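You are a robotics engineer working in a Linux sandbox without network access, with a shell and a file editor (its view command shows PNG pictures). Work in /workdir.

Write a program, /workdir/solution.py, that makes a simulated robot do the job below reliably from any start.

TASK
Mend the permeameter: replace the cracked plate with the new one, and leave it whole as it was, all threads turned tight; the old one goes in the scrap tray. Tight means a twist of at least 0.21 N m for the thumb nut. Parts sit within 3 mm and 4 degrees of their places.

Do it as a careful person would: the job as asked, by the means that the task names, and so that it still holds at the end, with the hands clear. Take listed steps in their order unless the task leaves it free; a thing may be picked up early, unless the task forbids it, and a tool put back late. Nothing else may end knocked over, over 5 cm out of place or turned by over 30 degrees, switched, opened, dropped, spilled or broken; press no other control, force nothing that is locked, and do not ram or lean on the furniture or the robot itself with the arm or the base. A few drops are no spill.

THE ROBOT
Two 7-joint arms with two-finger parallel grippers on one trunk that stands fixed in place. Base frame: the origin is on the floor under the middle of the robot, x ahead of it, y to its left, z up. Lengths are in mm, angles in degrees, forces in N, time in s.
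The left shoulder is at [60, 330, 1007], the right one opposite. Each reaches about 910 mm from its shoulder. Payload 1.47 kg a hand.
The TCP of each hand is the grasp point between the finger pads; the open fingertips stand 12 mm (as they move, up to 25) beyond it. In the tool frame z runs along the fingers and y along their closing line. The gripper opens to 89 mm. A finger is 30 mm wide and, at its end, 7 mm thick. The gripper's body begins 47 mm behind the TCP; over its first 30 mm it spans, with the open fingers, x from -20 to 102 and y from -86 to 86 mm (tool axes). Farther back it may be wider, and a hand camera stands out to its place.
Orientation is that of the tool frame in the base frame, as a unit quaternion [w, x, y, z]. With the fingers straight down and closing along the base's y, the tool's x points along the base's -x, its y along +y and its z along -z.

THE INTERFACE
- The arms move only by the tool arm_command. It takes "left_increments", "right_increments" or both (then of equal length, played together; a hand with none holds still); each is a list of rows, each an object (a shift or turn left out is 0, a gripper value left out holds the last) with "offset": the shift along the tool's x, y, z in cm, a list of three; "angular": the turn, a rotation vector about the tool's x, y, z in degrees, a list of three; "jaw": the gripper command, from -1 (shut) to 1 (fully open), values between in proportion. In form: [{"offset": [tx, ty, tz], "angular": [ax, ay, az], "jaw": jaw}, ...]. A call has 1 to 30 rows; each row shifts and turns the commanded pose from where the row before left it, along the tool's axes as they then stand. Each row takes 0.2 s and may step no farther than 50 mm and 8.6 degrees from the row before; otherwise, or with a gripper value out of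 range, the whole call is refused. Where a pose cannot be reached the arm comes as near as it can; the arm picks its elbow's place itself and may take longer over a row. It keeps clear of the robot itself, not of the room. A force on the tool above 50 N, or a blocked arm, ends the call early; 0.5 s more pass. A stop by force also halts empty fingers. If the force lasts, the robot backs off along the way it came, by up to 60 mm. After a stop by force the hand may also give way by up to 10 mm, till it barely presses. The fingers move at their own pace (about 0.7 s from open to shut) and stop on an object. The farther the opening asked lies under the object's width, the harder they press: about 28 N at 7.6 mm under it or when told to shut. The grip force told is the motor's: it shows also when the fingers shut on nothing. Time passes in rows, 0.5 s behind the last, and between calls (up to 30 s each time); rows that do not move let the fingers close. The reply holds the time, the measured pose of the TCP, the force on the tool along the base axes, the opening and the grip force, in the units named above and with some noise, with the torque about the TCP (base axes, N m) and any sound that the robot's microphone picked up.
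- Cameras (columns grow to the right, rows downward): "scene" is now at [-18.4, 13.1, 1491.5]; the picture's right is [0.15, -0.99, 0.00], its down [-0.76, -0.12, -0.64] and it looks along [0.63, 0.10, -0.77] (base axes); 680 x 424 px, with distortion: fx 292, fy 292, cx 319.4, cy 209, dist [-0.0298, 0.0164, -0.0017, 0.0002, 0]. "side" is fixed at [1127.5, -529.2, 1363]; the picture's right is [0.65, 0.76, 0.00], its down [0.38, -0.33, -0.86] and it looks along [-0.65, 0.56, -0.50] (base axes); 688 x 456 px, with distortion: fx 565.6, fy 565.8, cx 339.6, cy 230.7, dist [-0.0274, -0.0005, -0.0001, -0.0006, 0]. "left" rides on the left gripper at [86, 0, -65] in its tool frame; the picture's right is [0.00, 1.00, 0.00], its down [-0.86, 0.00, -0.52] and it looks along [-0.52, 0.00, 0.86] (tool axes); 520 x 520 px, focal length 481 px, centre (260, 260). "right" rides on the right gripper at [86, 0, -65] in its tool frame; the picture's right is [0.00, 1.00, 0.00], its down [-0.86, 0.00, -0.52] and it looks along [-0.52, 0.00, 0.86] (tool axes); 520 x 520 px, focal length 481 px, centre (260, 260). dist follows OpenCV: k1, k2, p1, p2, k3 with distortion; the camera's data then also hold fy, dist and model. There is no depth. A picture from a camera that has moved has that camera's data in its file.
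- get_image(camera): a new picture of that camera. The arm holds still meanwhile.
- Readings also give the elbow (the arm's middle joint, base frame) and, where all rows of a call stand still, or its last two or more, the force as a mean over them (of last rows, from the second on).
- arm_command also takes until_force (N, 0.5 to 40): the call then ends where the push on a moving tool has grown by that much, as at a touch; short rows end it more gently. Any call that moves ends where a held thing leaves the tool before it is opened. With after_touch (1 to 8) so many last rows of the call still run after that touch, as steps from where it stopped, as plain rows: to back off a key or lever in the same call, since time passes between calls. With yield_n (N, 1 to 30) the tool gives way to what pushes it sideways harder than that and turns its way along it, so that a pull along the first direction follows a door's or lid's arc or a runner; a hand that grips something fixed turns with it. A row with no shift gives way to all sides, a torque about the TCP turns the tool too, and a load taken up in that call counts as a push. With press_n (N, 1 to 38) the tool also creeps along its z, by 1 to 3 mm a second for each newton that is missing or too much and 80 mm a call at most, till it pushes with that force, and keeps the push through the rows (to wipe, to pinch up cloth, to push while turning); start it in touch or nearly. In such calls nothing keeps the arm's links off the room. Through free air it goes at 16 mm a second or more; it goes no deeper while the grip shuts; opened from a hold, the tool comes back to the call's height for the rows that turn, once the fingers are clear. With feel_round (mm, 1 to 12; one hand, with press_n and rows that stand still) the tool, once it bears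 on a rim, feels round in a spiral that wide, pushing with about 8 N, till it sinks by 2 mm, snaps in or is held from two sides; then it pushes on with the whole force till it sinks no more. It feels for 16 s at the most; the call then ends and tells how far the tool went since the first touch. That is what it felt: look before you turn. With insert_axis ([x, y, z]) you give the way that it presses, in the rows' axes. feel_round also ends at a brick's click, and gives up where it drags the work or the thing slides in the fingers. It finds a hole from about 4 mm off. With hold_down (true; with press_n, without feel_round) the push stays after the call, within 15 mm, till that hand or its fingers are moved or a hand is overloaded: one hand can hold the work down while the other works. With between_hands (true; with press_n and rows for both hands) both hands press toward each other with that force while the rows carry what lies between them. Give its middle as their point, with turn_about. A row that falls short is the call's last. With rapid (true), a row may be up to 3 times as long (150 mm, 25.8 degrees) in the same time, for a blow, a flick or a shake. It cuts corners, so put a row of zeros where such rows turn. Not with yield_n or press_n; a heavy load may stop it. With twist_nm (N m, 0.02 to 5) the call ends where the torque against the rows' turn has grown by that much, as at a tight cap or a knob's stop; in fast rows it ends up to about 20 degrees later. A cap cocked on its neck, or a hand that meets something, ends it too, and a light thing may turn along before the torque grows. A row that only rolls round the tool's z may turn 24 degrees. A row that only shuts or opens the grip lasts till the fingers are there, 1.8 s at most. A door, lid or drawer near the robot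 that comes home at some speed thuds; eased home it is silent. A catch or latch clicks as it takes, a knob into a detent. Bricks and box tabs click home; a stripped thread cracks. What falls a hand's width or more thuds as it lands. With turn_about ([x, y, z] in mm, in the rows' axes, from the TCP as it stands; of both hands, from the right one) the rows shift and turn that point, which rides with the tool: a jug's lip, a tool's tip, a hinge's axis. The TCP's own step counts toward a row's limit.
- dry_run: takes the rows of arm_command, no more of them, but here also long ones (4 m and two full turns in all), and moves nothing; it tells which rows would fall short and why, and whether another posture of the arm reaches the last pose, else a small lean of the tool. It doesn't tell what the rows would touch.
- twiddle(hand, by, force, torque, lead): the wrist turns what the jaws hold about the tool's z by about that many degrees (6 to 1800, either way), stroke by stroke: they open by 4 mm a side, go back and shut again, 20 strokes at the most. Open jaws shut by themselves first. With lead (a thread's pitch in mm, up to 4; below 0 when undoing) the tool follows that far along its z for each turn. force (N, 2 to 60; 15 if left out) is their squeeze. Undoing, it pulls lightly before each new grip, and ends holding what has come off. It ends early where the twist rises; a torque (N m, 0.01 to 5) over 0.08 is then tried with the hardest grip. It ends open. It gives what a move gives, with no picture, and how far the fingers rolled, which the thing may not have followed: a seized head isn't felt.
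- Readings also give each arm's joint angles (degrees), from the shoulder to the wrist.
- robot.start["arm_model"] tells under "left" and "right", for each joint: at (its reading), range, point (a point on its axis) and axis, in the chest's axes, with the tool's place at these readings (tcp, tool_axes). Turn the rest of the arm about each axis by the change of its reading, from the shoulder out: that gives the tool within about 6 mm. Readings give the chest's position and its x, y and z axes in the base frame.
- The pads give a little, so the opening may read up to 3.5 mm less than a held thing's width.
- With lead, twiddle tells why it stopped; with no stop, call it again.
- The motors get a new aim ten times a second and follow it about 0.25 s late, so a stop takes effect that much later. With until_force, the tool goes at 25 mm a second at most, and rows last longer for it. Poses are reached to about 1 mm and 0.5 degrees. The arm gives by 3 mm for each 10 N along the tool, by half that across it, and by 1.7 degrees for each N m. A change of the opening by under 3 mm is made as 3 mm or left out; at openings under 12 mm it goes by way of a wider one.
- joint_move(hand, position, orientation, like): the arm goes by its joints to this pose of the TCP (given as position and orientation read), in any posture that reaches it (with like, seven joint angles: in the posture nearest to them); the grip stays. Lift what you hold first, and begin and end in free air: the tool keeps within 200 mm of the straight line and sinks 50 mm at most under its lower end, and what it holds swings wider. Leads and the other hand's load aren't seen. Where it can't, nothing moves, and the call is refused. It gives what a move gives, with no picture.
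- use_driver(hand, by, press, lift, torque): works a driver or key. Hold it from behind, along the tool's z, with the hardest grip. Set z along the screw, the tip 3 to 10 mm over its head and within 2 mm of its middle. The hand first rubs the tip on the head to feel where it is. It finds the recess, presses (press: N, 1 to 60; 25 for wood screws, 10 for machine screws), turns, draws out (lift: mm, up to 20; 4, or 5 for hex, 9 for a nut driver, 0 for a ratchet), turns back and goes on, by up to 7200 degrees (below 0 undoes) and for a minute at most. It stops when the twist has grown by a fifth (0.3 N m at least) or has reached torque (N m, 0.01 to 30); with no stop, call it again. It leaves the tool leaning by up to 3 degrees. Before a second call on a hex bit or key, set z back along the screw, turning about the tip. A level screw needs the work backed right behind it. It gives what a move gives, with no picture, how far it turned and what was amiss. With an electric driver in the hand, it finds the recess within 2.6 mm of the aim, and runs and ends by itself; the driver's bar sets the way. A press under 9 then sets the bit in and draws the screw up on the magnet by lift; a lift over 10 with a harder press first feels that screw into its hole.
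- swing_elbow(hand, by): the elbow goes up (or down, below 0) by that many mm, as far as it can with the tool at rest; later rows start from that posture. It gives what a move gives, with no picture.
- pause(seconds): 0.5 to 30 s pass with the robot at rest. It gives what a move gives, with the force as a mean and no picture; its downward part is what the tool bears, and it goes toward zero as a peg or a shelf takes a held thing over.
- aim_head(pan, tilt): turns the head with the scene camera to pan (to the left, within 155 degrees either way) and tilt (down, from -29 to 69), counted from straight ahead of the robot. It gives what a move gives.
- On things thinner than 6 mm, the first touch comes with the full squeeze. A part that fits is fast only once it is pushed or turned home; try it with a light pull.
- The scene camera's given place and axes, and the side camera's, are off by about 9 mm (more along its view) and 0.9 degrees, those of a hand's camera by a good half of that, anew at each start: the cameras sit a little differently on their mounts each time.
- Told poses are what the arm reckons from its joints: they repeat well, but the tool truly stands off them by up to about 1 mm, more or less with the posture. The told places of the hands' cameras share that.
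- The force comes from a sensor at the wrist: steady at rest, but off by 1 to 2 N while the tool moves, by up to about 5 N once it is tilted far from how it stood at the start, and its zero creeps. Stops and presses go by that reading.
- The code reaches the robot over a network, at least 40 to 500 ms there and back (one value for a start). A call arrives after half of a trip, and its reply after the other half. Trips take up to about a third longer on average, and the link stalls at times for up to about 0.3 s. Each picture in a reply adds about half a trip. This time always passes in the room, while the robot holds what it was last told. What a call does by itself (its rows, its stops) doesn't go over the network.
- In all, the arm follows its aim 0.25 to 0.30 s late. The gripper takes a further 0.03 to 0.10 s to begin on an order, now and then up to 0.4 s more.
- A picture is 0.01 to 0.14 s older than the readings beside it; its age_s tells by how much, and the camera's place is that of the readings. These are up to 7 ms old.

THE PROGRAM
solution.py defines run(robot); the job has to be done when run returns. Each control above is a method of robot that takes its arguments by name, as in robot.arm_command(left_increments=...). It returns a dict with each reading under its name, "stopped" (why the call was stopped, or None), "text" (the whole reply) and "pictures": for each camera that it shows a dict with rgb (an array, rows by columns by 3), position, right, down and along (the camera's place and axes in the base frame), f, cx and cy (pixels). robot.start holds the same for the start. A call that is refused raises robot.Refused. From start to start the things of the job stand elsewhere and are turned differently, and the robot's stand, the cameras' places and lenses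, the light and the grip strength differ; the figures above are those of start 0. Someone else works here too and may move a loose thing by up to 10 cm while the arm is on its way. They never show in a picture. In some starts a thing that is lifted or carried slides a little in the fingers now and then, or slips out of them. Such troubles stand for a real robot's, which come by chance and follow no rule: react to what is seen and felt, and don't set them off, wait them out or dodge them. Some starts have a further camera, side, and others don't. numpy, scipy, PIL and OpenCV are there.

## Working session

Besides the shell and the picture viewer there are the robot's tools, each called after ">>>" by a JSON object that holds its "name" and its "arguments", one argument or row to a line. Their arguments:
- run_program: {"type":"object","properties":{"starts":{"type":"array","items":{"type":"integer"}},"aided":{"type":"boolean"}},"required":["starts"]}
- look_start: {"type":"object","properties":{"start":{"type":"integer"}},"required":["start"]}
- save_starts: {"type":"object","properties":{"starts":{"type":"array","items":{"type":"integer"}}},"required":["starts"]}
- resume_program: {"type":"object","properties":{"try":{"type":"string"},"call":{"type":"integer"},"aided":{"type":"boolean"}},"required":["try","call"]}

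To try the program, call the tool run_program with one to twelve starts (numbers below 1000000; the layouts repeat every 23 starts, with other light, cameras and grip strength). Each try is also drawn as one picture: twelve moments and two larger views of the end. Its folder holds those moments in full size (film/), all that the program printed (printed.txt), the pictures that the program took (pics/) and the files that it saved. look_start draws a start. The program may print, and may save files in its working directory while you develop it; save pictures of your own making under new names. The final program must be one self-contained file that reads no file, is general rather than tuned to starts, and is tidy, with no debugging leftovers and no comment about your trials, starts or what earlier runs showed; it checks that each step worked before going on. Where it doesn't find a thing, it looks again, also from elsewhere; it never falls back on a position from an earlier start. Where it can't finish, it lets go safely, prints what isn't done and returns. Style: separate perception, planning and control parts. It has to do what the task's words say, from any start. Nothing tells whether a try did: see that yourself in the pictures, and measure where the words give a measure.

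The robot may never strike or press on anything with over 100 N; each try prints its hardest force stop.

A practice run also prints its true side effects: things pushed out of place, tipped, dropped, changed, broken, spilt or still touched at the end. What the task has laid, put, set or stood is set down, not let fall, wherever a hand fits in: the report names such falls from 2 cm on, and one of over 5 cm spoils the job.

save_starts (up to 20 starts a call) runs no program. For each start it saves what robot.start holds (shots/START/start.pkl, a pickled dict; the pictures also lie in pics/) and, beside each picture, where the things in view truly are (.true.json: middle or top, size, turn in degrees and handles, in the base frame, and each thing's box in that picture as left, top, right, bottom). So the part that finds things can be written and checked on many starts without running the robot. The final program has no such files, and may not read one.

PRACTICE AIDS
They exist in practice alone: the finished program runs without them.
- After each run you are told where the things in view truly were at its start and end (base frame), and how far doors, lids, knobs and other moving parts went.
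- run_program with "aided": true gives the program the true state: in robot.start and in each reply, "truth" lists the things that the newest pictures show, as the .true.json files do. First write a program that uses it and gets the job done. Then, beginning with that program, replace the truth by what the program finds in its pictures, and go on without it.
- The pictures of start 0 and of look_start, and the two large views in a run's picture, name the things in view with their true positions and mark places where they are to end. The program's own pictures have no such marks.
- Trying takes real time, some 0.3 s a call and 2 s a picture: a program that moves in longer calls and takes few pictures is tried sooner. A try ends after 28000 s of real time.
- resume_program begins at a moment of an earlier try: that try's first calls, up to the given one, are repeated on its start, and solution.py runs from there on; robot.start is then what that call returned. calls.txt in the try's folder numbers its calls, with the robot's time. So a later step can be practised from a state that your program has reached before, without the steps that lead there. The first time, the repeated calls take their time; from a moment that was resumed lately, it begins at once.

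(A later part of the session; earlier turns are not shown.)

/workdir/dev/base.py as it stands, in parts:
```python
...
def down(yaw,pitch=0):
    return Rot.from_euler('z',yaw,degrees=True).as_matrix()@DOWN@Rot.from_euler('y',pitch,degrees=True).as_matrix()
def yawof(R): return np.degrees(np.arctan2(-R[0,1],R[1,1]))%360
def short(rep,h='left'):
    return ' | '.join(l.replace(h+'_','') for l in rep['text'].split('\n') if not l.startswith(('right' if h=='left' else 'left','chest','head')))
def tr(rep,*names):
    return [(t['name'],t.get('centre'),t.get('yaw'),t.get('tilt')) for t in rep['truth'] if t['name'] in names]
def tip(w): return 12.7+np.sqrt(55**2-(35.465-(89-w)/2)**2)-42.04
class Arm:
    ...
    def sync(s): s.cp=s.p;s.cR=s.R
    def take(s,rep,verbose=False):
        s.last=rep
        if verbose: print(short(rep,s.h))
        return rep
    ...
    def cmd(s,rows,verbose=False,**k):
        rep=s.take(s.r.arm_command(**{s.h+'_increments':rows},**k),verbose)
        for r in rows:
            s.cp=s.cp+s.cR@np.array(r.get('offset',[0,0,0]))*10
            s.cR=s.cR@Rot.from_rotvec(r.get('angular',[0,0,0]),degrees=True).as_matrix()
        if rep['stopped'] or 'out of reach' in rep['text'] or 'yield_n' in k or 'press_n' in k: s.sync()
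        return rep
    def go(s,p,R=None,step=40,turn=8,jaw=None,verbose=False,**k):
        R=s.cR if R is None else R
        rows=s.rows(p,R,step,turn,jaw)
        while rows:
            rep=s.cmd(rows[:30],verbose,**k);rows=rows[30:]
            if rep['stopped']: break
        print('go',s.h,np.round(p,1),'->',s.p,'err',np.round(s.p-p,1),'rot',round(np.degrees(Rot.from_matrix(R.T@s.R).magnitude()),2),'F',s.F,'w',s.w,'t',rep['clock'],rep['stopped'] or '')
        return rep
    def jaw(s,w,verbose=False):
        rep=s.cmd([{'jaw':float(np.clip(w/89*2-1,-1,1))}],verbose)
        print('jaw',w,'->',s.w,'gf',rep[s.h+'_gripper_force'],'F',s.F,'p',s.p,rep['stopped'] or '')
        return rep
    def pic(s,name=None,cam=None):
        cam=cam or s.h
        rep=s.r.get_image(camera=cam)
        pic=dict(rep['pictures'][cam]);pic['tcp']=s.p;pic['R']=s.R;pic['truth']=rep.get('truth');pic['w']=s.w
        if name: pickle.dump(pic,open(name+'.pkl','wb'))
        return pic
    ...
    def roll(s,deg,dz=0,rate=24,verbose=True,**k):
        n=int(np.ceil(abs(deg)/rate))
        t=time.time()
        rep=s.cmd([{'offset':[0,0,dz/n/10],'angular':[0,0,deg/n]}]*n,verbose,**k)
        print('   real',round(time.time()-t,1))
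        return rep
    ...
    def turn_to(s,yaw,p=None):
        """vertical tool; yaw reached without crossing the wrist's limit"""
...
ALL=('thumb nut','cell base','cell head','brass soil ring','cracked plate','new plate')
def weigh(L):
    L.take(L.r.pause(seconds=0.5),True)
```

View /workdir/view/a.png

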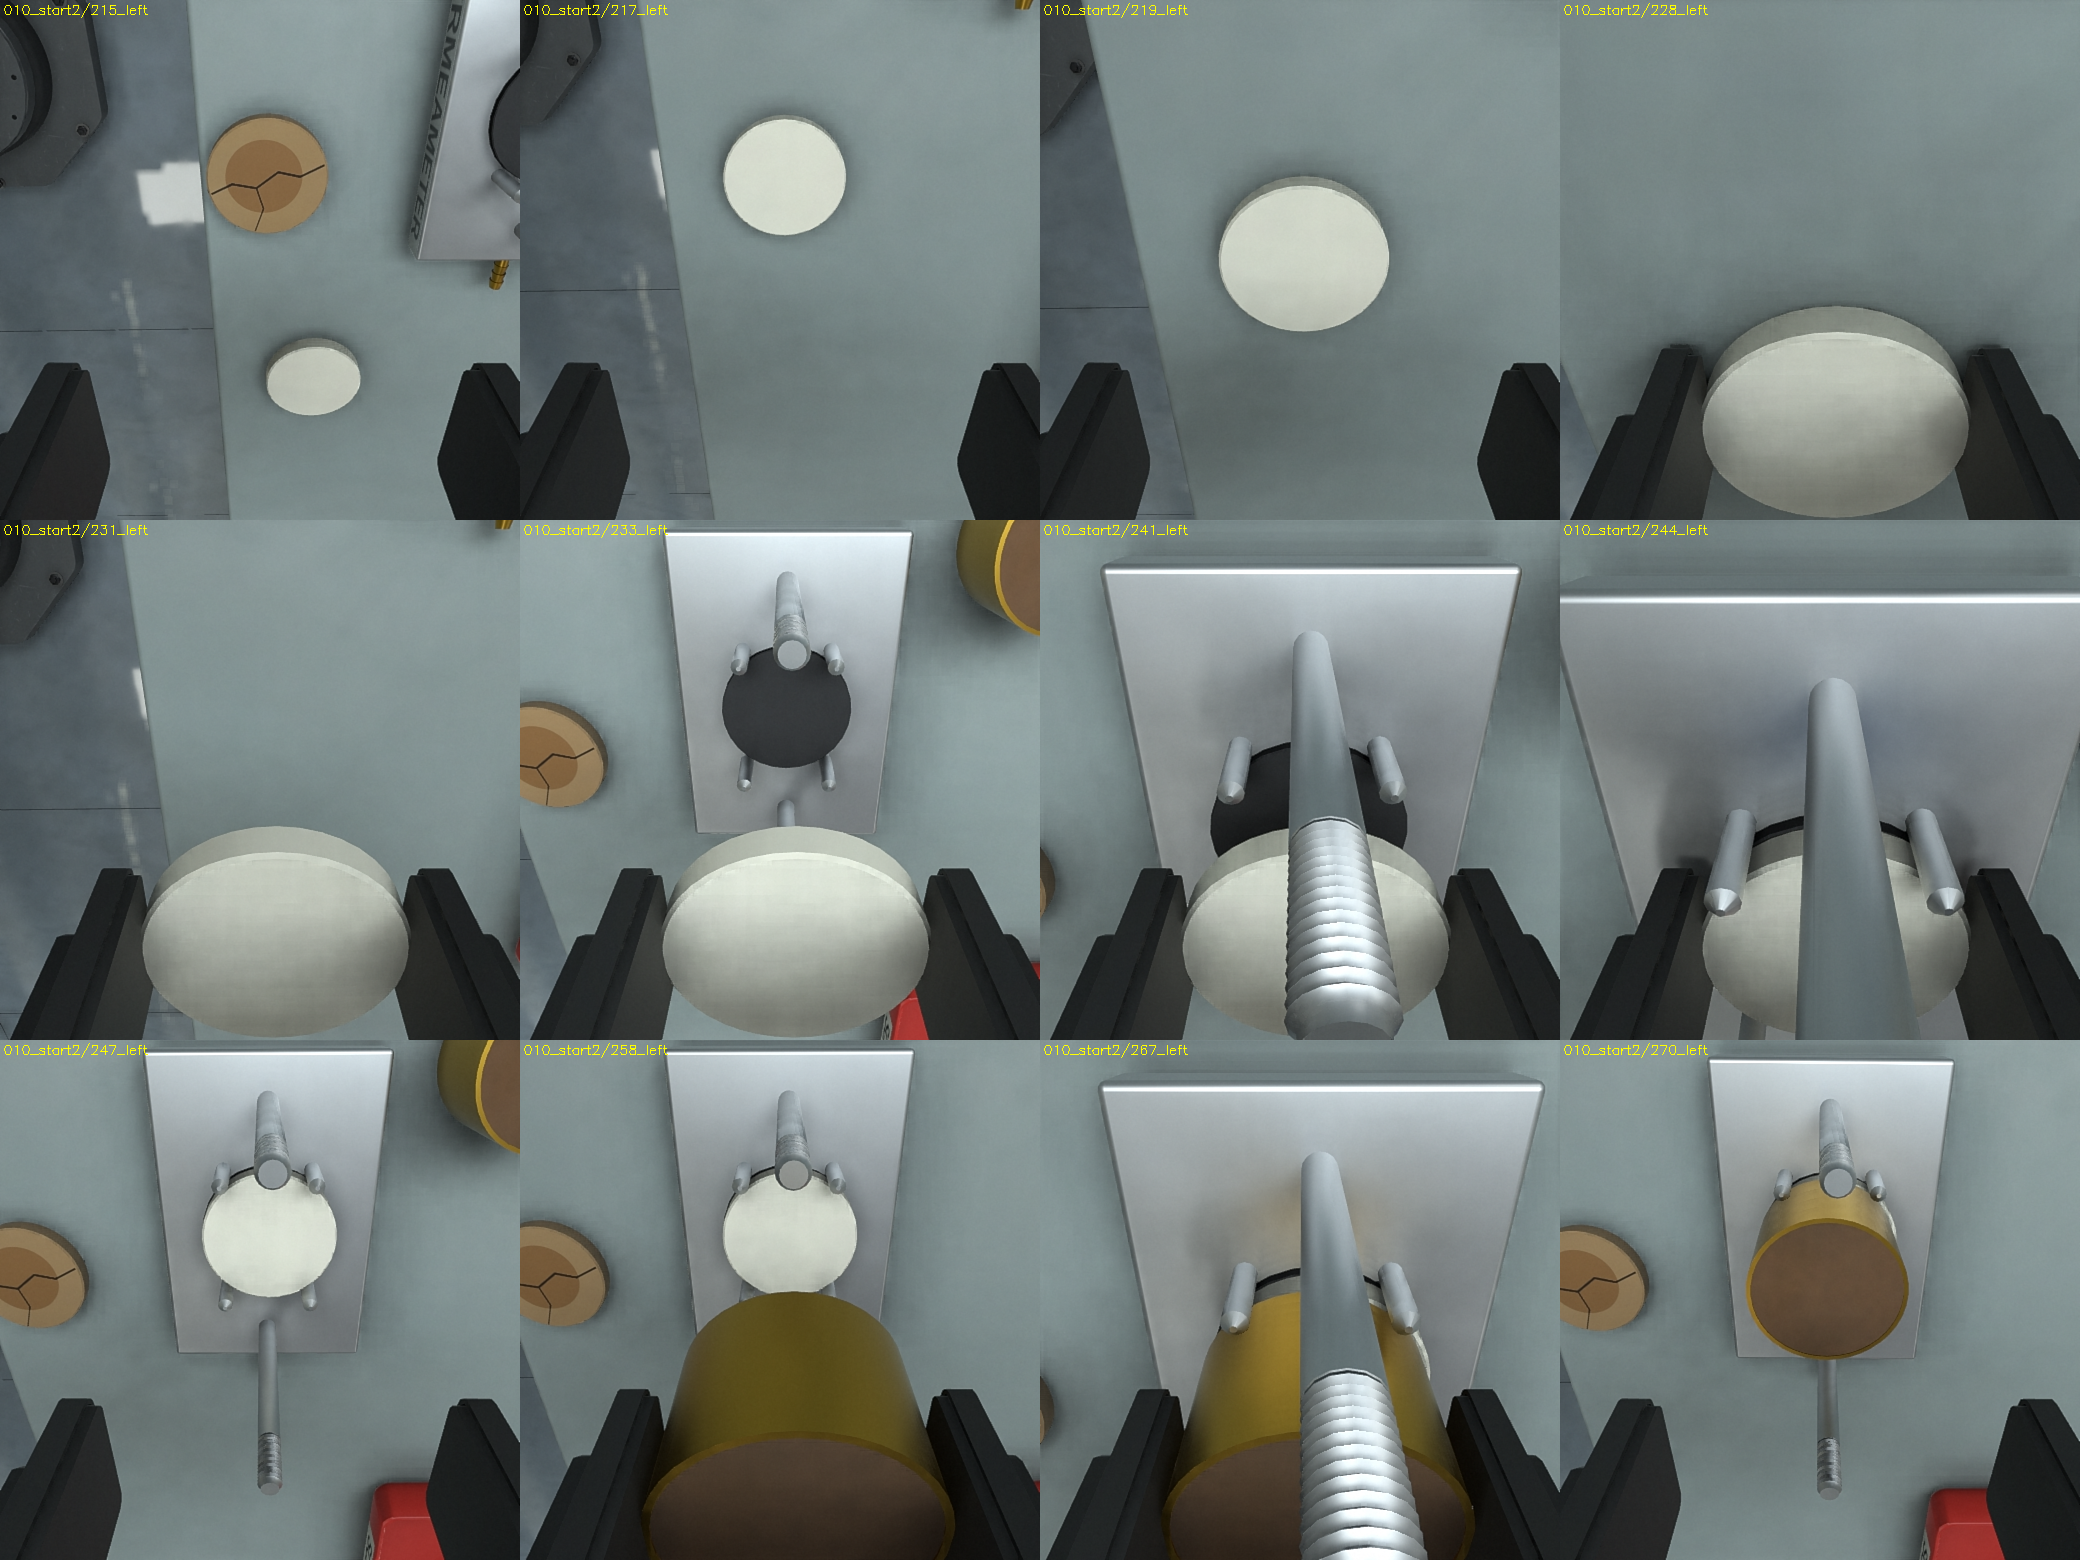

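View /workdir/view/b.png

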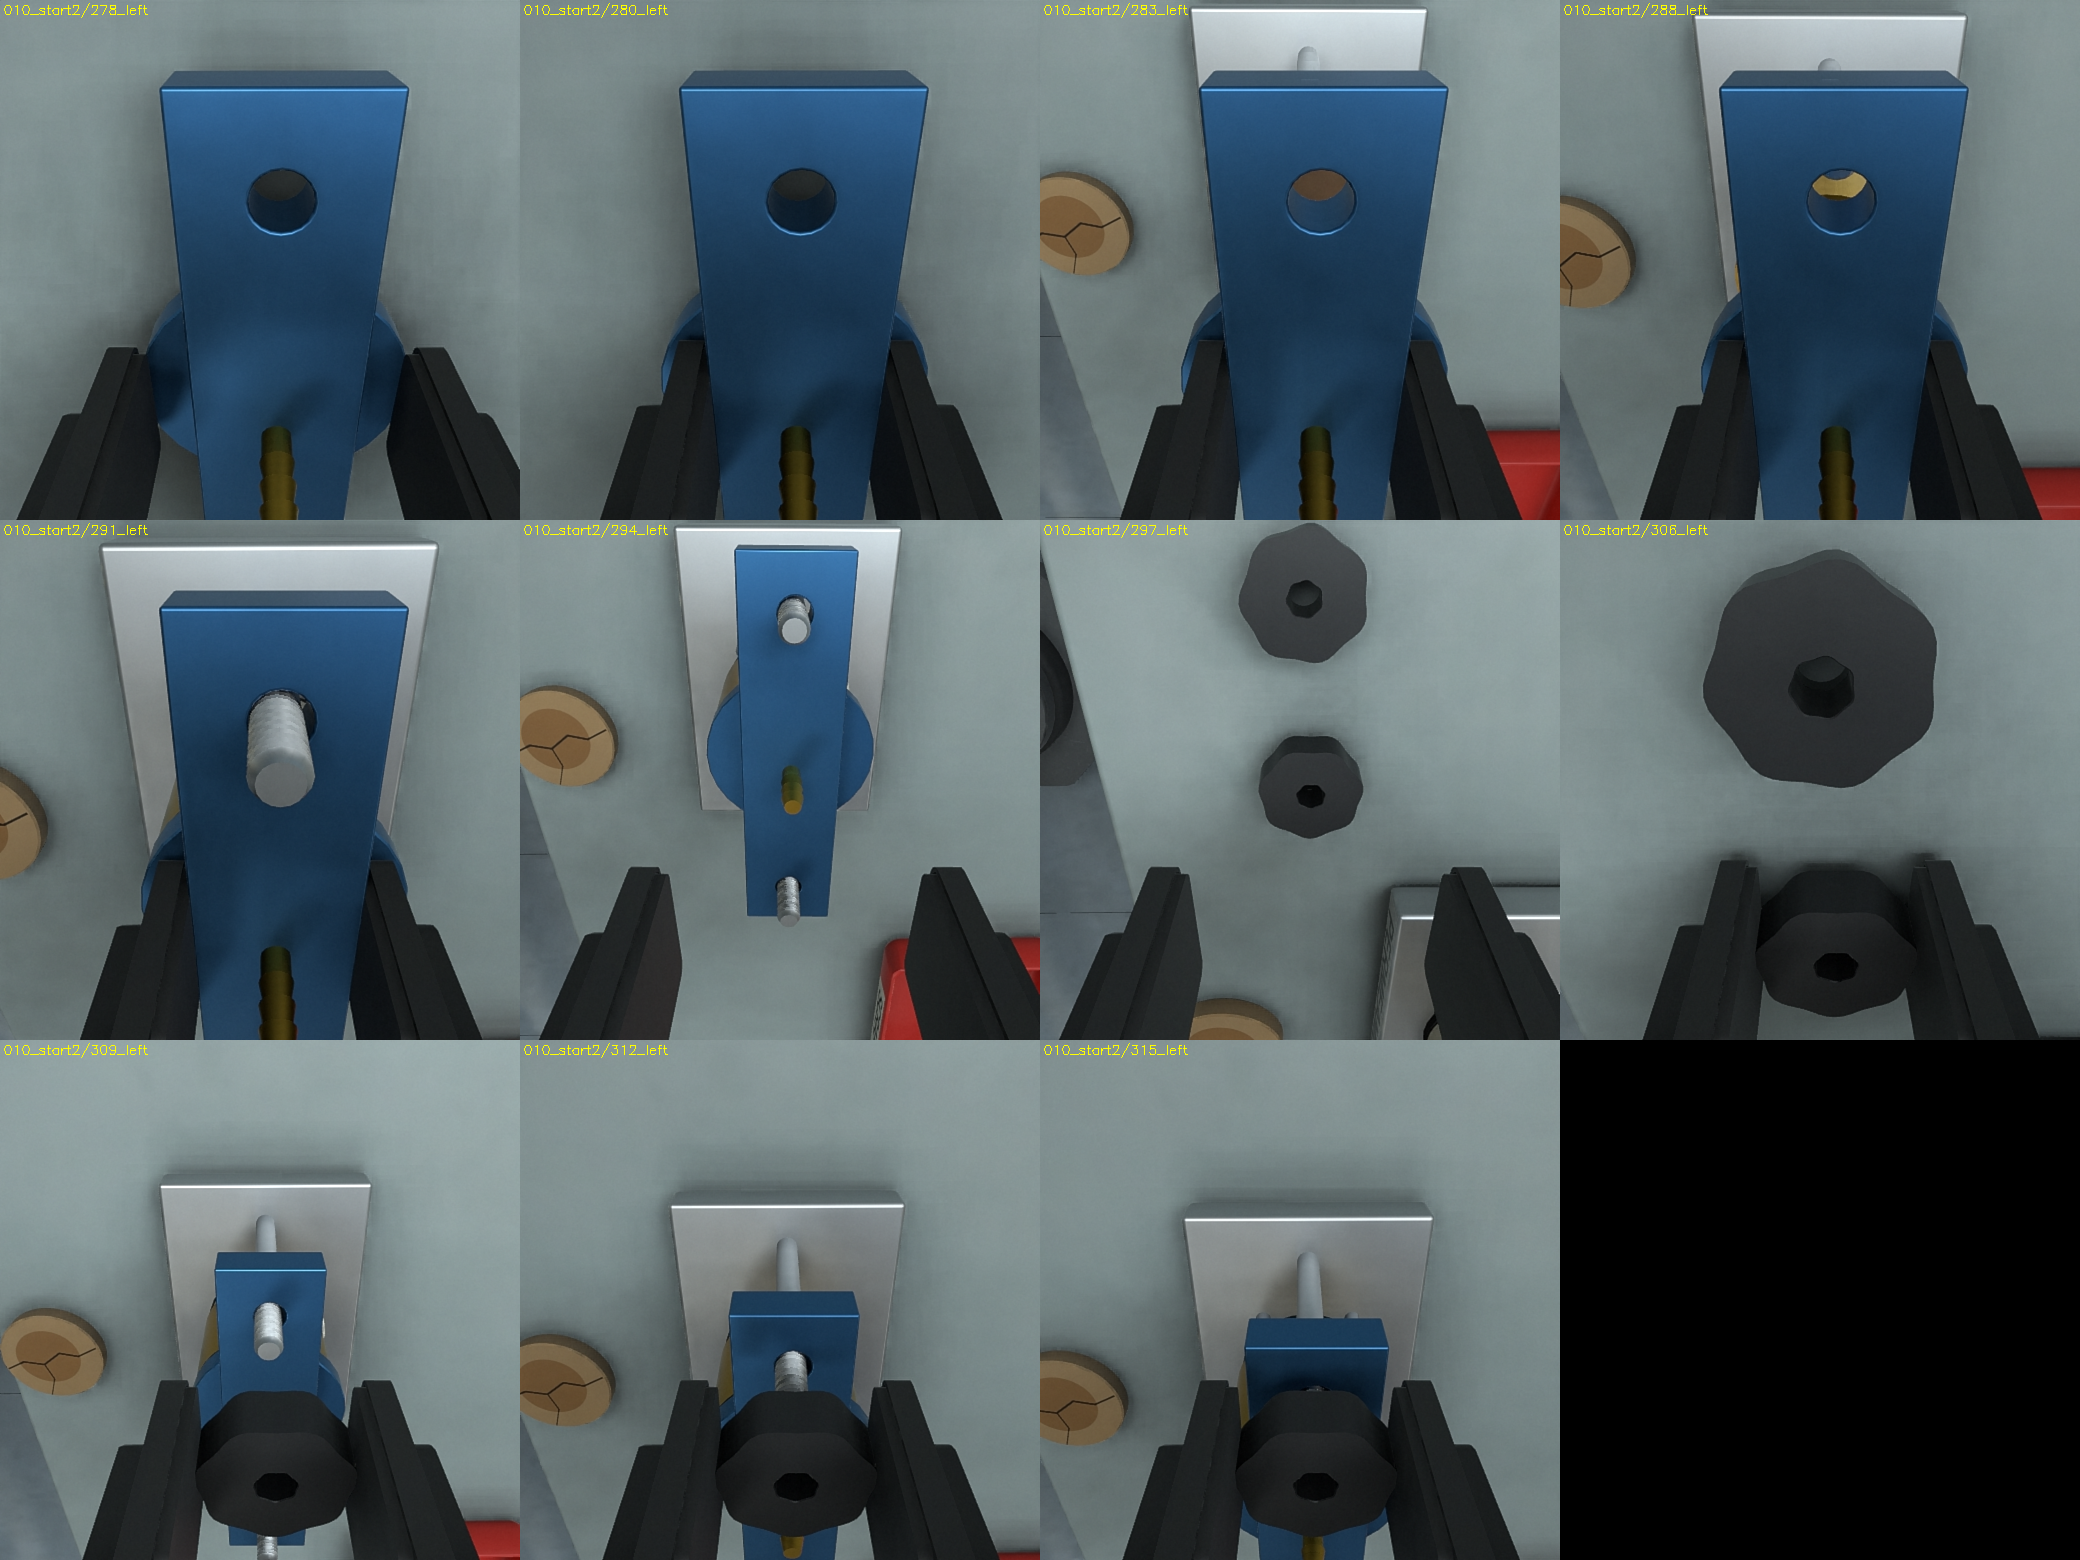

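```bash
cd /workdir/dev; cat > e7.py <<'E'
def run(robot):
    L=Arm(robot,'left')
    for k in range(4):
        t=time.time()
        rep=L.take(robot.twiddle(hand='left',by=1080,force=15,lead=1.25,torque=0.3))
        print(short(rep),time.time()-t)
        print({k:v for k,v in rep.items() if k not in('text','truth') and not k.startswith(('left','right','chest'))})
        print(tr(rep,'thumb nut','cell base'))
        L.pic('n%d'%k)
        if rep['stopped']: break
    L.sync()
    L.go(L.p+[0,0,50])
    for tgt in ([600,100,920],[700,150,900],[560,200,900]):
        L.go(tgt,down(200))
        for k in range(4): print('  pic',L.pic()['position'])
        for k in range(3): L.cmd([{}]);print('  row',L.p,L.last['clock'],L.pic()['position'])
        for k in range(2): L.take(robot.pause(seconds=0.5));print('  pause',L.p,L.last['clock'],L.pic()['position'])
E
cat base.py e7.py > ../solution.py
```

```text
(no output)
```

>>> {"name": "resume_program", "arguments": {
  "try": "010_start2",
  "call": 278,
  "aided": true
}}

```text
start 2: the program ran to its end; ended at 655 s after 48 calls; force stops 0; side effects: none; picture: runs/011_start2/film.png
truly, at the start (base frame, mm): cell base middle [636.0, 80.0, 795.0], turned -91.0 degrees; new plate middle [547.0, -64.0, 744.0], turned -99.0 degrees; brass soil ring middle [636.0, 90.0, 791.0], turned -91.0 degrees; cell head middle [636.0, 90.0, 832.0], turned -91.0 degrees; thumb nut middle [637.0, 140.0, 841.0], turned -91.0 degrees; thumb nut middle [635.0, 40.0, 841.0], turned -91.0 degrees; cracked plate middle [636.0, 90.0, 766.0], turned -91.0 degrees; scrap top [760.0, -170.0, 744.0], turned -90.0 degrees
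truly, at the end (base frame, mm): cell base middle [635.0, 79.0, 795.0], turned -91.0 degrees; new plate middle [635.0, 89.0, 766.0], turned -98.0 degrees; brass soil ring middle [635.0, 90.0, 791.0], turned -89.0 degrees; cell head middle [679.0, 260.0, 761.0], turned -91.0 degrees; thumb nut middle [559.0, 263.0, 748.0], turned -35.0 degrees; thumb nut middle [554.0, 207.0, 748.0], turned -57.0 degrees; cracked plate middle [521.0, 61.0, 744.0], turned -85.0 degrees; scrap top [760.0, -170.0, 744.0], turned -90.0 degrees; scrap tray middle [760.0, -170.0, 754.0], turned -90.0 degrees
clock: 621.9 | position: [635.9, 137.9, 870.5] | orientation: [0.0, 1.0, -0.01, 0.001] | wrist_force: [0.0, -1.0, 0.2] | mean force: [0.14, -1.0, 0.25] | moment: [0.16, 0.01, 0.0] | grip_width: 14.4 | gripper_force: 0.0 | joint angles: [31.4, 32.5, -16.3, 89.7, 10.1, 59.0, 11.2] | elbow: [239.0, 238.0, 1227.0] | fingers rolled: 597.0 | strokes: 11 | stopped: it turns too hard, or the strokes slip, at about 0.15 N m 74.1876449584961
{'stopped': 'it turns too hard, or the strokes slip, at about 0.15 N m', 'clock': 621.9, 'head pan, tilt': [-8.6, 48.6], 'fingers rolled': 597.0, 'strokes': 11, 'pictures': {}}
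[('cell base', [635.0, 79.0, 795.0], -91.0, 0), ('thumb nut', [559.0, 263.0, 748.0], -35.0, 0), ('thumb nut', [554.0, 207.0, 748.0], -57.0, 0)]
go left [635.9 137.9 920.5] -> [635.8 138.3 919.7] err [-0.1  0.4 -0.8] rot 0.0 F [ 0.4 -1.  -0.5] w 14.4 t 623.4 
go left [600 100 920] -> [600.3 100.4 920. ] err [0.3 0.4 0. ] rot 0.22 F [ 0.2 -0.9  0.2] w 14.4 t 624.8 
  pic [680.7 129.8 985.2]
  pic [680.8 129.8 985. ]
  pic [680.9 129.7 985. ]
  pic [680.9 129.7 985. ]
  row [600.4 100.1 920. ] 627.1 [680.9 129.8 985. ]
  row [600.4 100.1 920. ] 628.4 [680.9 129.8 985. ]
  row [600.4 100.1 920. ] 629.7 [680.9 129.8 985. ]
  pause [600.4 100.1 920. ] 631.3 [680.9 129.8 985. ]
  pause [600.4 100.1 920. ] 632.9 [680.9 129.8 985. ]
go left [700 150 900] -> [699.4 149.4 901. ] err [-0.6 -0.6  1. ] rot 0.17 F [ 1.2 -1.   0. ] w 14.4 t 635.4 
  pic [779.9 179.2 965.9]
  pic [779.9 179.1 965.9]
  pic [779.9 179.1 965.9]
  pic [779.9 179.2 965.9]
  row [699.7 150.4 899.6] 638.5 [779.9 180.2 964.8]
  row [699.8 150.3 899.7] 639.7 [780.  180.2 964.9]
  row [699.8 150.3 899.6] 641.0 [780.  180.2 964.9]
  pause [699.8 150.3 899.7] 642.6 [780.  180.2 964.9]
  pause [699.8 150.3 899.7] 644.2 [780.  180.2 964.9]
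go left [560 200 900] -> [559.4 200.1 899.9] err [-0.6  0.1 -0.1] rot 0.26 F [ 0.3 -0.7  0.2] w 14.4 t 646.2 
  pic [640.1 229.9 964.8]
  pic [640.3 229.9 964.8]
  pic [640.3 229.8 964.7]
  pic [640.3 229.8 964.7]
  row [559.9 200.  899.7] 648.6 [640.3 229.8 964.7]
  row [559.9 200.  899.7] 649.9 [640.3 229.8 964.7]
  row [559.9 200.  899.7] 651.2 [640.3 229.8 964.7]
  pause [559.9 200.  899.7] 652.8 [640.3 229.8 964.7]
  pause [559.9 200.  899.7] 654.4 [640.3 229.8 964.7]
```

```bash
cd /workdir; ls runs; cut -c1-700 runs/011_start2/printed.txt
```

```text
003_start2
004_start2
005_start2
006_start2
007_start2
008_start2
009_start2
010_start2
011_start2
clock: 621.9 | position: [635.9, 137.9, 870.5] | orientation: [0.0, 1.0, -0.01, 0.001] | wrist_force: [0.0, -1.0, 0.2] | mean force: [0.14, -1.0, 0.25] | moment: [0.16, 0.01, 0.0] | grip_width: 14.4 | gripper_force: 0.0 | joint angles: [31.4, 32.5, -16.3, 89.7, 10.1, 59.0, 11.2] | elbow: [239.0, 238.0, 1227.0] | fingers rolled: 597.0 | strokes: 11 | stopped: it turns too hard, or the strokes slip, at about 0.15 N m 74.1876449584961
{'stopped': 'it turns too hard, or the strokes slip, at about 0.15 N m', 'clock': 621.9, 'head pan, tilt': [-8.6, 48.6], 'fingers rolled': 597.0, 'strokes': 11, 'pictures': {}}
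[('cell base', [635.0, 79.0, 795.0], -91.0, 0), ('thumb nut', [559.0, 263.0, 748.0], -35.0, 0), ('thumb nut', [554.0, 207.0, 748.0], -57.0, 0)]
go left [635.9 137.9 920.5] -> [635.8 138.3 919.7] err [-0.1  0.4 -0.8] rot 0.0 F [ 0.4 -1.  -0.5] w 14.4 t 623.4 
go left [600 100 920] -> [600.3 100.4 920. ] err [0.3 0.4 0. ] rot 0.22 F [ 0.2 -0.9  0.2] w 14.4 t 624.8 
  pic [680.7 129.8 985.2]
  pic [680.8 129.8 985. ]
  pic [680.9 129.7 985. ]
  pic [680.9 129.7 985. ]
  row [600.4 100.1 920. ] 627.1 [680.9 129.8 985. ]
  row [600.4 100.1 920. ] 628.4 [680.9 129.8 985. ]
  row [600.4 100.1 920. ] 629.7 [680.9 129.8 985. ]
  pause [600.4 100.1 920. ] 631.3 [680.9 129.8 985. ]
  pause [600.4 100.1 920. ] 632.9 [680.9 129.8 985. ]
go left [700 150 900] -> [699.4 149.4 901. ] err [-0.6 -0.6  1. ] rot 0.17 F [ 1.2 -1.   0. ] w 14.4 t 635.4 
  pic [779.9 179.2 965.9]
  pic [779.9 179.1 965.9]
  pic [779.9 179.1 965.9]
  pic [779.9 179.2 965.9]
  row [699.7 150.4 899.6] 638.5 [779.9 180.2 964.8]
  row [699.8 150.3 899.7] 639.7 [780.  180.2 964.9]
  row [699.8 150.3 899.6] 641.0 [780.  180.2 964.9]
  pause [699.8 150.3 899.7] 642.6 [780.  180.2 964.9]
  pause [699.8 150.3 899.7] 644.2 [780.  180.2 964.9]
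go left [560 200 900] -> [559.4 200.1 899.9] err [-0.6  0.1 -0.1] rot 0.26 F [ 0.3 -0.7  0.2] w 14.4 t 646.2 
  pic [640.1 229.9 964.8]
  pic [640.3 229.9 964.8]
  pic [640.3 229.8 964.7]
  pic [640.3 229.8 964.7]
  row [559.9 200.  899.7] 648.6 [640.3 229.8 964.7]
  row [559.9 200.  899.7] 649.9 [640.3 229.8 964.7]
  row [559.9 200.  899.7] 651.2 [640.3 229.8 964.7]
  pause [559.9 200.  899.7] 652.8 [640.3 229.8 964.7]
  pause [559.9 200.  899.7] 654.4 [640.3 229.8 964.7]
```

View /workdir/runs/011_start2/film.png

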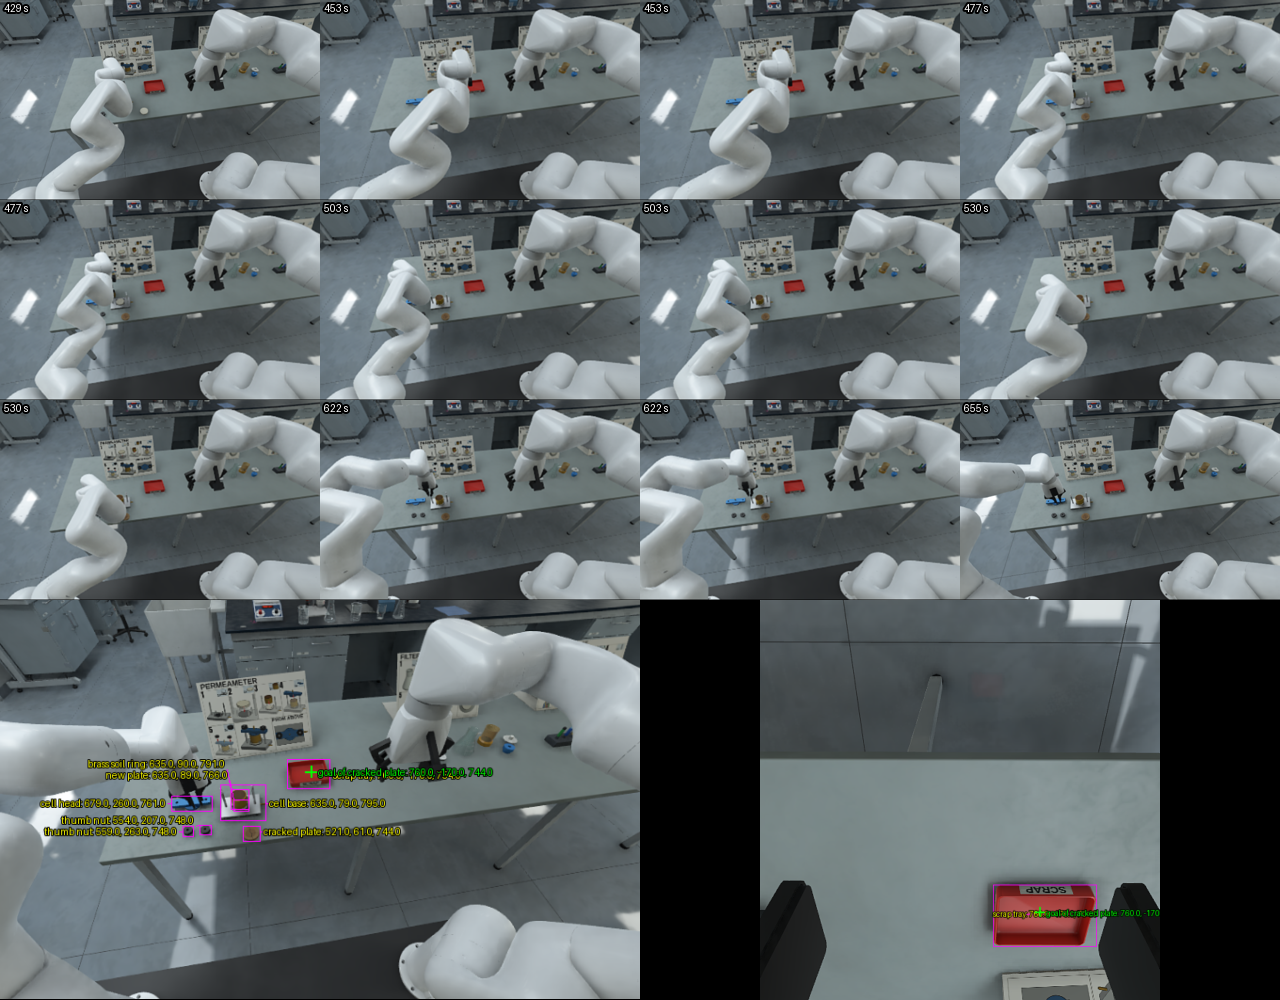

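```bash
cd /workdir; diff <(head -279 runs/010_start2/calls.txt) <(head -279 runs/011_start2/calls.txt) | head -20; ls runs/011_start2/pics | wc -l;  ls runs/011_start2/pics | tail -5
```

```text
180c180
< 180 436.0 s arm_command
---
> 180 435.9 s arm_command
182c182
< 182 438.7 s arm_command
---
> 182 438.6 s arm_command
184,185c184,185
< 184 440.6 s arm_command
< 185 440.8 s get_image
---
> 184 440.7 s arm_command
> 185 440.9 s get_image
187,189c187,189
< 187 442.5 s get_image
< 188 443.8 s arm_command
< 189 444.7 s arm_command
---
> 187 442.4 s get_image
56
361_left.png
363_left.json
363_left.png
365_left.json
365_left.png
```

```bash
cd /workdir/dev; cat > e8.py <<'E'
def run(robot):
    L=Arm(robot,'left');Rr=Arm(robot,'right')
    Rr.go([380,-300,1100],down(0))
    L.last=Rr.last
    n=np.array([637,140,0.]);Z=np.array([0,0,1.])
    L.go([560,140,1000],down(30))
    L.turn_to(100,n+920*Z);L.jaw(46)
    L.go(n+861.5*Z,step=10,until_force=5);weigh(L)
    L.jaw(10);weigh(L)
    for k in range(8):
        L.cmd([{'angular':[0,0,-3]},{},{}],True)
    print(tr(L.last,'thumb nut','cell base'))
    L.roll(-150,-0.5)
    print(tr(L.last,'thumb nut','cell base'))
    L.roll(240,0.7,rate=8,twist_nm=0.1)
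    print(tr(L.last,'thumb nut','cell base'))
    weigh(L)
    for k in range(8):
        L.cmd([{'angular':[0,0,3]},{},{}],True)
        print(tr(L.last,'thumb nut','cell base'))
        if abs(L.last['left_moment'][2])>0.36: break
    L.jaw(46);L.sync();L.go(n+861.5*Z,down(150))
    rep=L.take(robot.twiddle(hand='left',by=-200,force=20,lead=-1.25),True);print(tr(L.last,'thumb nut','cell base'))
    rep=L.take(robot.twiddle(hand='left',by=500,force=15,lead=1.25,torque=0.3),True);print(tr(L.last,'thumb nut','cell base'))
    L.sync();L.go(n+861.5*Z,down(yawof(L.R)));L.jaw(10);weigh(L)
    for k in range(6):
        L.cmd([{'angular':[0,0,-2]},{},{}],True)
    L.jaw(50)
    L.go(n+920*Z);L.turn_to(89,[636,90,920]);L.go([636,90,822.5+tip(32)],step=10,until_force=5);weigh(L);L.jaw(10)
    for k in range(5):
        L.go(L.cp+[0,0,2]);weigh(L)
    print(tr(L.last,*ALL))
    L.go(L.cp-[0,0,10],step=2)
    L.jaw(50)
E
cat base.py e8.py > ../solution.py
```

```text
(no output)
```

>>> {"name": "run_program", "arguments": {
  "starts": [2],
  "aided": true
}}

```text
start 2: the program ran to its end; ended at 123 s after 59 calls; force stops 0; side effects: none; picture: runs/012_start2/film.png
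truly, at the start (base frame, mm): cell base middle [636.0, 80.0, 795.0], turned -91.0 degrees; new plate middle [547.0, -64.0, 744.0], turned -99.0 degrees; brass soil ring middle [636.0, 90.0, 791.0], turned -91.0 degrees; cell head middle [636.0, 90.0, 832.0], turned -91.0 degrees; thumb nut middle [637.0, 140.0, 841.0], turned -91.0 degrees; thumb nut middle [635.0, 40.0, 841.0], turned -91.0 degrees; cracked plate middle [636.0, 90.0, 766.0], turned -91.0 degrees; scrap top [760.0, -170.0, 744.0], turned -90.0 degrees
truly, at the end (base frame, mm): cell base middle [634.0, 82.0, 795.0], turned -91.0 degrees; new plate middle [547.0, -64.0, 744.0], turned -99.0 degrees; brass soil ring middle [635.0, 92.0, 791.0], turned -91.0 degrees; cell head middle [635.0, 92.0, 832.0], turned -91.0 degrees; thumb nut middle [636.0, 142.0, 841.0], turned -79.0 degrees; thumb nut middle [633.0, 42.0, 841.0], turned -91.0 degrees; cracked plate middle [635.0, 92.0, 766.0], turned -91.0 degrees; scrap top [760.0, -170.0, 744.0], turned -90.0 degrees; scrap tray middle [760.0, -170.0, 754.0], turned -90.0 degrees; cell leaflet middle [1009.0, -5.0, 873.0], turned -85.0 degrees
 -5.0] | mean force: [0.43, -0.3, -4.59] | moment: [-0.07, -0.1, 0.0] | grip_width: 32.1 | gripper_force: 27.8 | joint angles: [39.4, 38.5, -22.2, 85.3, 16.0, 59.2, -77.4] | elbow: [243.0, 205.0, 1205.9]
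go left [636.   90.  851.7] -> [635.7  89.7 848.1] err [-0.3 -0.3 -3.6] rot 0.37 F [ 1.1 -0.6 -9.3] w 32.1 t 110.5 
clock: 111.7 | position: [635.7, 89.7, 848.1] | orientation: [0.0, -0.703, 0.711, -0.001] | wrist_force: [0.2, -0.4, -10.9] | mean force: [0.43, -0.4, -10.46] | moment: [0.01, -0.12, -0.05] | grip_width: 32.1 | gripper_force: 27.7 | joint angles: [39.4, 38.5, -22.2, 85.4, 16.0, 59.1, -77.4] | elbow: [243.0, 205.0, 1205.9]
go left [636.   90.  853.7] -> [635.7  89.7 848.1] err [-0.3 -0.3 -5.6] rot 0.37 F [  1.3  -0.9 -15.1] w 32.1 t 112.7 
clock: 113.9 | position: [635.7, 89.7, 848.1] | orientation: [0.0, -0.703, 0.711, -0.001] | wrist_force: [1.1, -1.2, -15.0] | mean force: [1.25, -1.14, -15.07] | moment: [-0.01, -0.14, 0.02] | grip_width: 32.1 | gripper_force: 28.1 | joint angles: [39.4, 38.5, -22.1, 85.4, 15.9, 59.1, -77.3] | elbow: [243.0, 205.0, 1205.9]
go left [636.   90.  855.7] -> [635.2  90.  848.1] err [-0.8 -0.  -7.6] rot 0.25 F [  1.4  -1.4 -17.7] w 32.1 t 114.8 
clock: 116.1 | position: [635.1, 90.0, 848.1] | orientation: [-0.001, -0.702, 0.712, -0.001] | wrist_force: [0.6, -1.3, -17.4] | mean force: [0.7, -1.15, -17.42] | moment: [0.0, -0.17, -0.08] | grip_width: 32.1 | gripper_force: 27.8 | joint angles: [39.4, 38.4, -22.1, 85.6, 15.9, 59.2, -77.4] | elbow: [243.0, 206.1, 1207.1]
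go left [636.   90.  857.7] -> [634.5  91.7 848.5] err [-1.5  1.7 -9.2] rot 0.48 F [  0.   -0.2 -19.2] w 32.1 t 117.0 
clock: 118.2 | position: [634.6, 91.5, 848.5] | orientation: [-0.002, -0.703, 0.711, 0.003] | wrist_force: [-0.2, 0.5, -18.8] | mean force: [-0.11, 0.31, -18.99] | moment: [-0.03, -0.01, 0.0] | grip_width: 32.1 | gripper_force: 28.0 | joint angles: [39.3, 38.5, -22.2, 85.2, 15.8, 59.8, -77.3] | elbow: [242.9, 206.1, 1206.0]
[('cell base', [634.0, 82.0, 795.0], -92.0, 0), ('new plate', [547.0, -64.0, 744.0], -99.0, 0), ('brass soil ring', [634.0, 92.0, 791.0], -91.0, 1), ('cell head', [635.0, 92.0, 832.0], -91.0, 1), ('thumb nut', [636.0, 142.0, 841.0], -79.0, 1), ('thumb nut', [633.0, 42.0, 841.0], -92.0, 1), ('cracked plate', [634.0, 92.0, 767.0], -91.0, 0)]
go left [636.   90.  847.7] -> [635.2  91.3 848.2] err [-0.8  1.3  0.5] rot 0.26 F [-6.6  3.   0.3] w 32.1 t 120.1 
jaw 50 -> 49.5 gf 0.0 F [ 0.1 -0.3  0.3] p [634.9  91.3 846.9]
```

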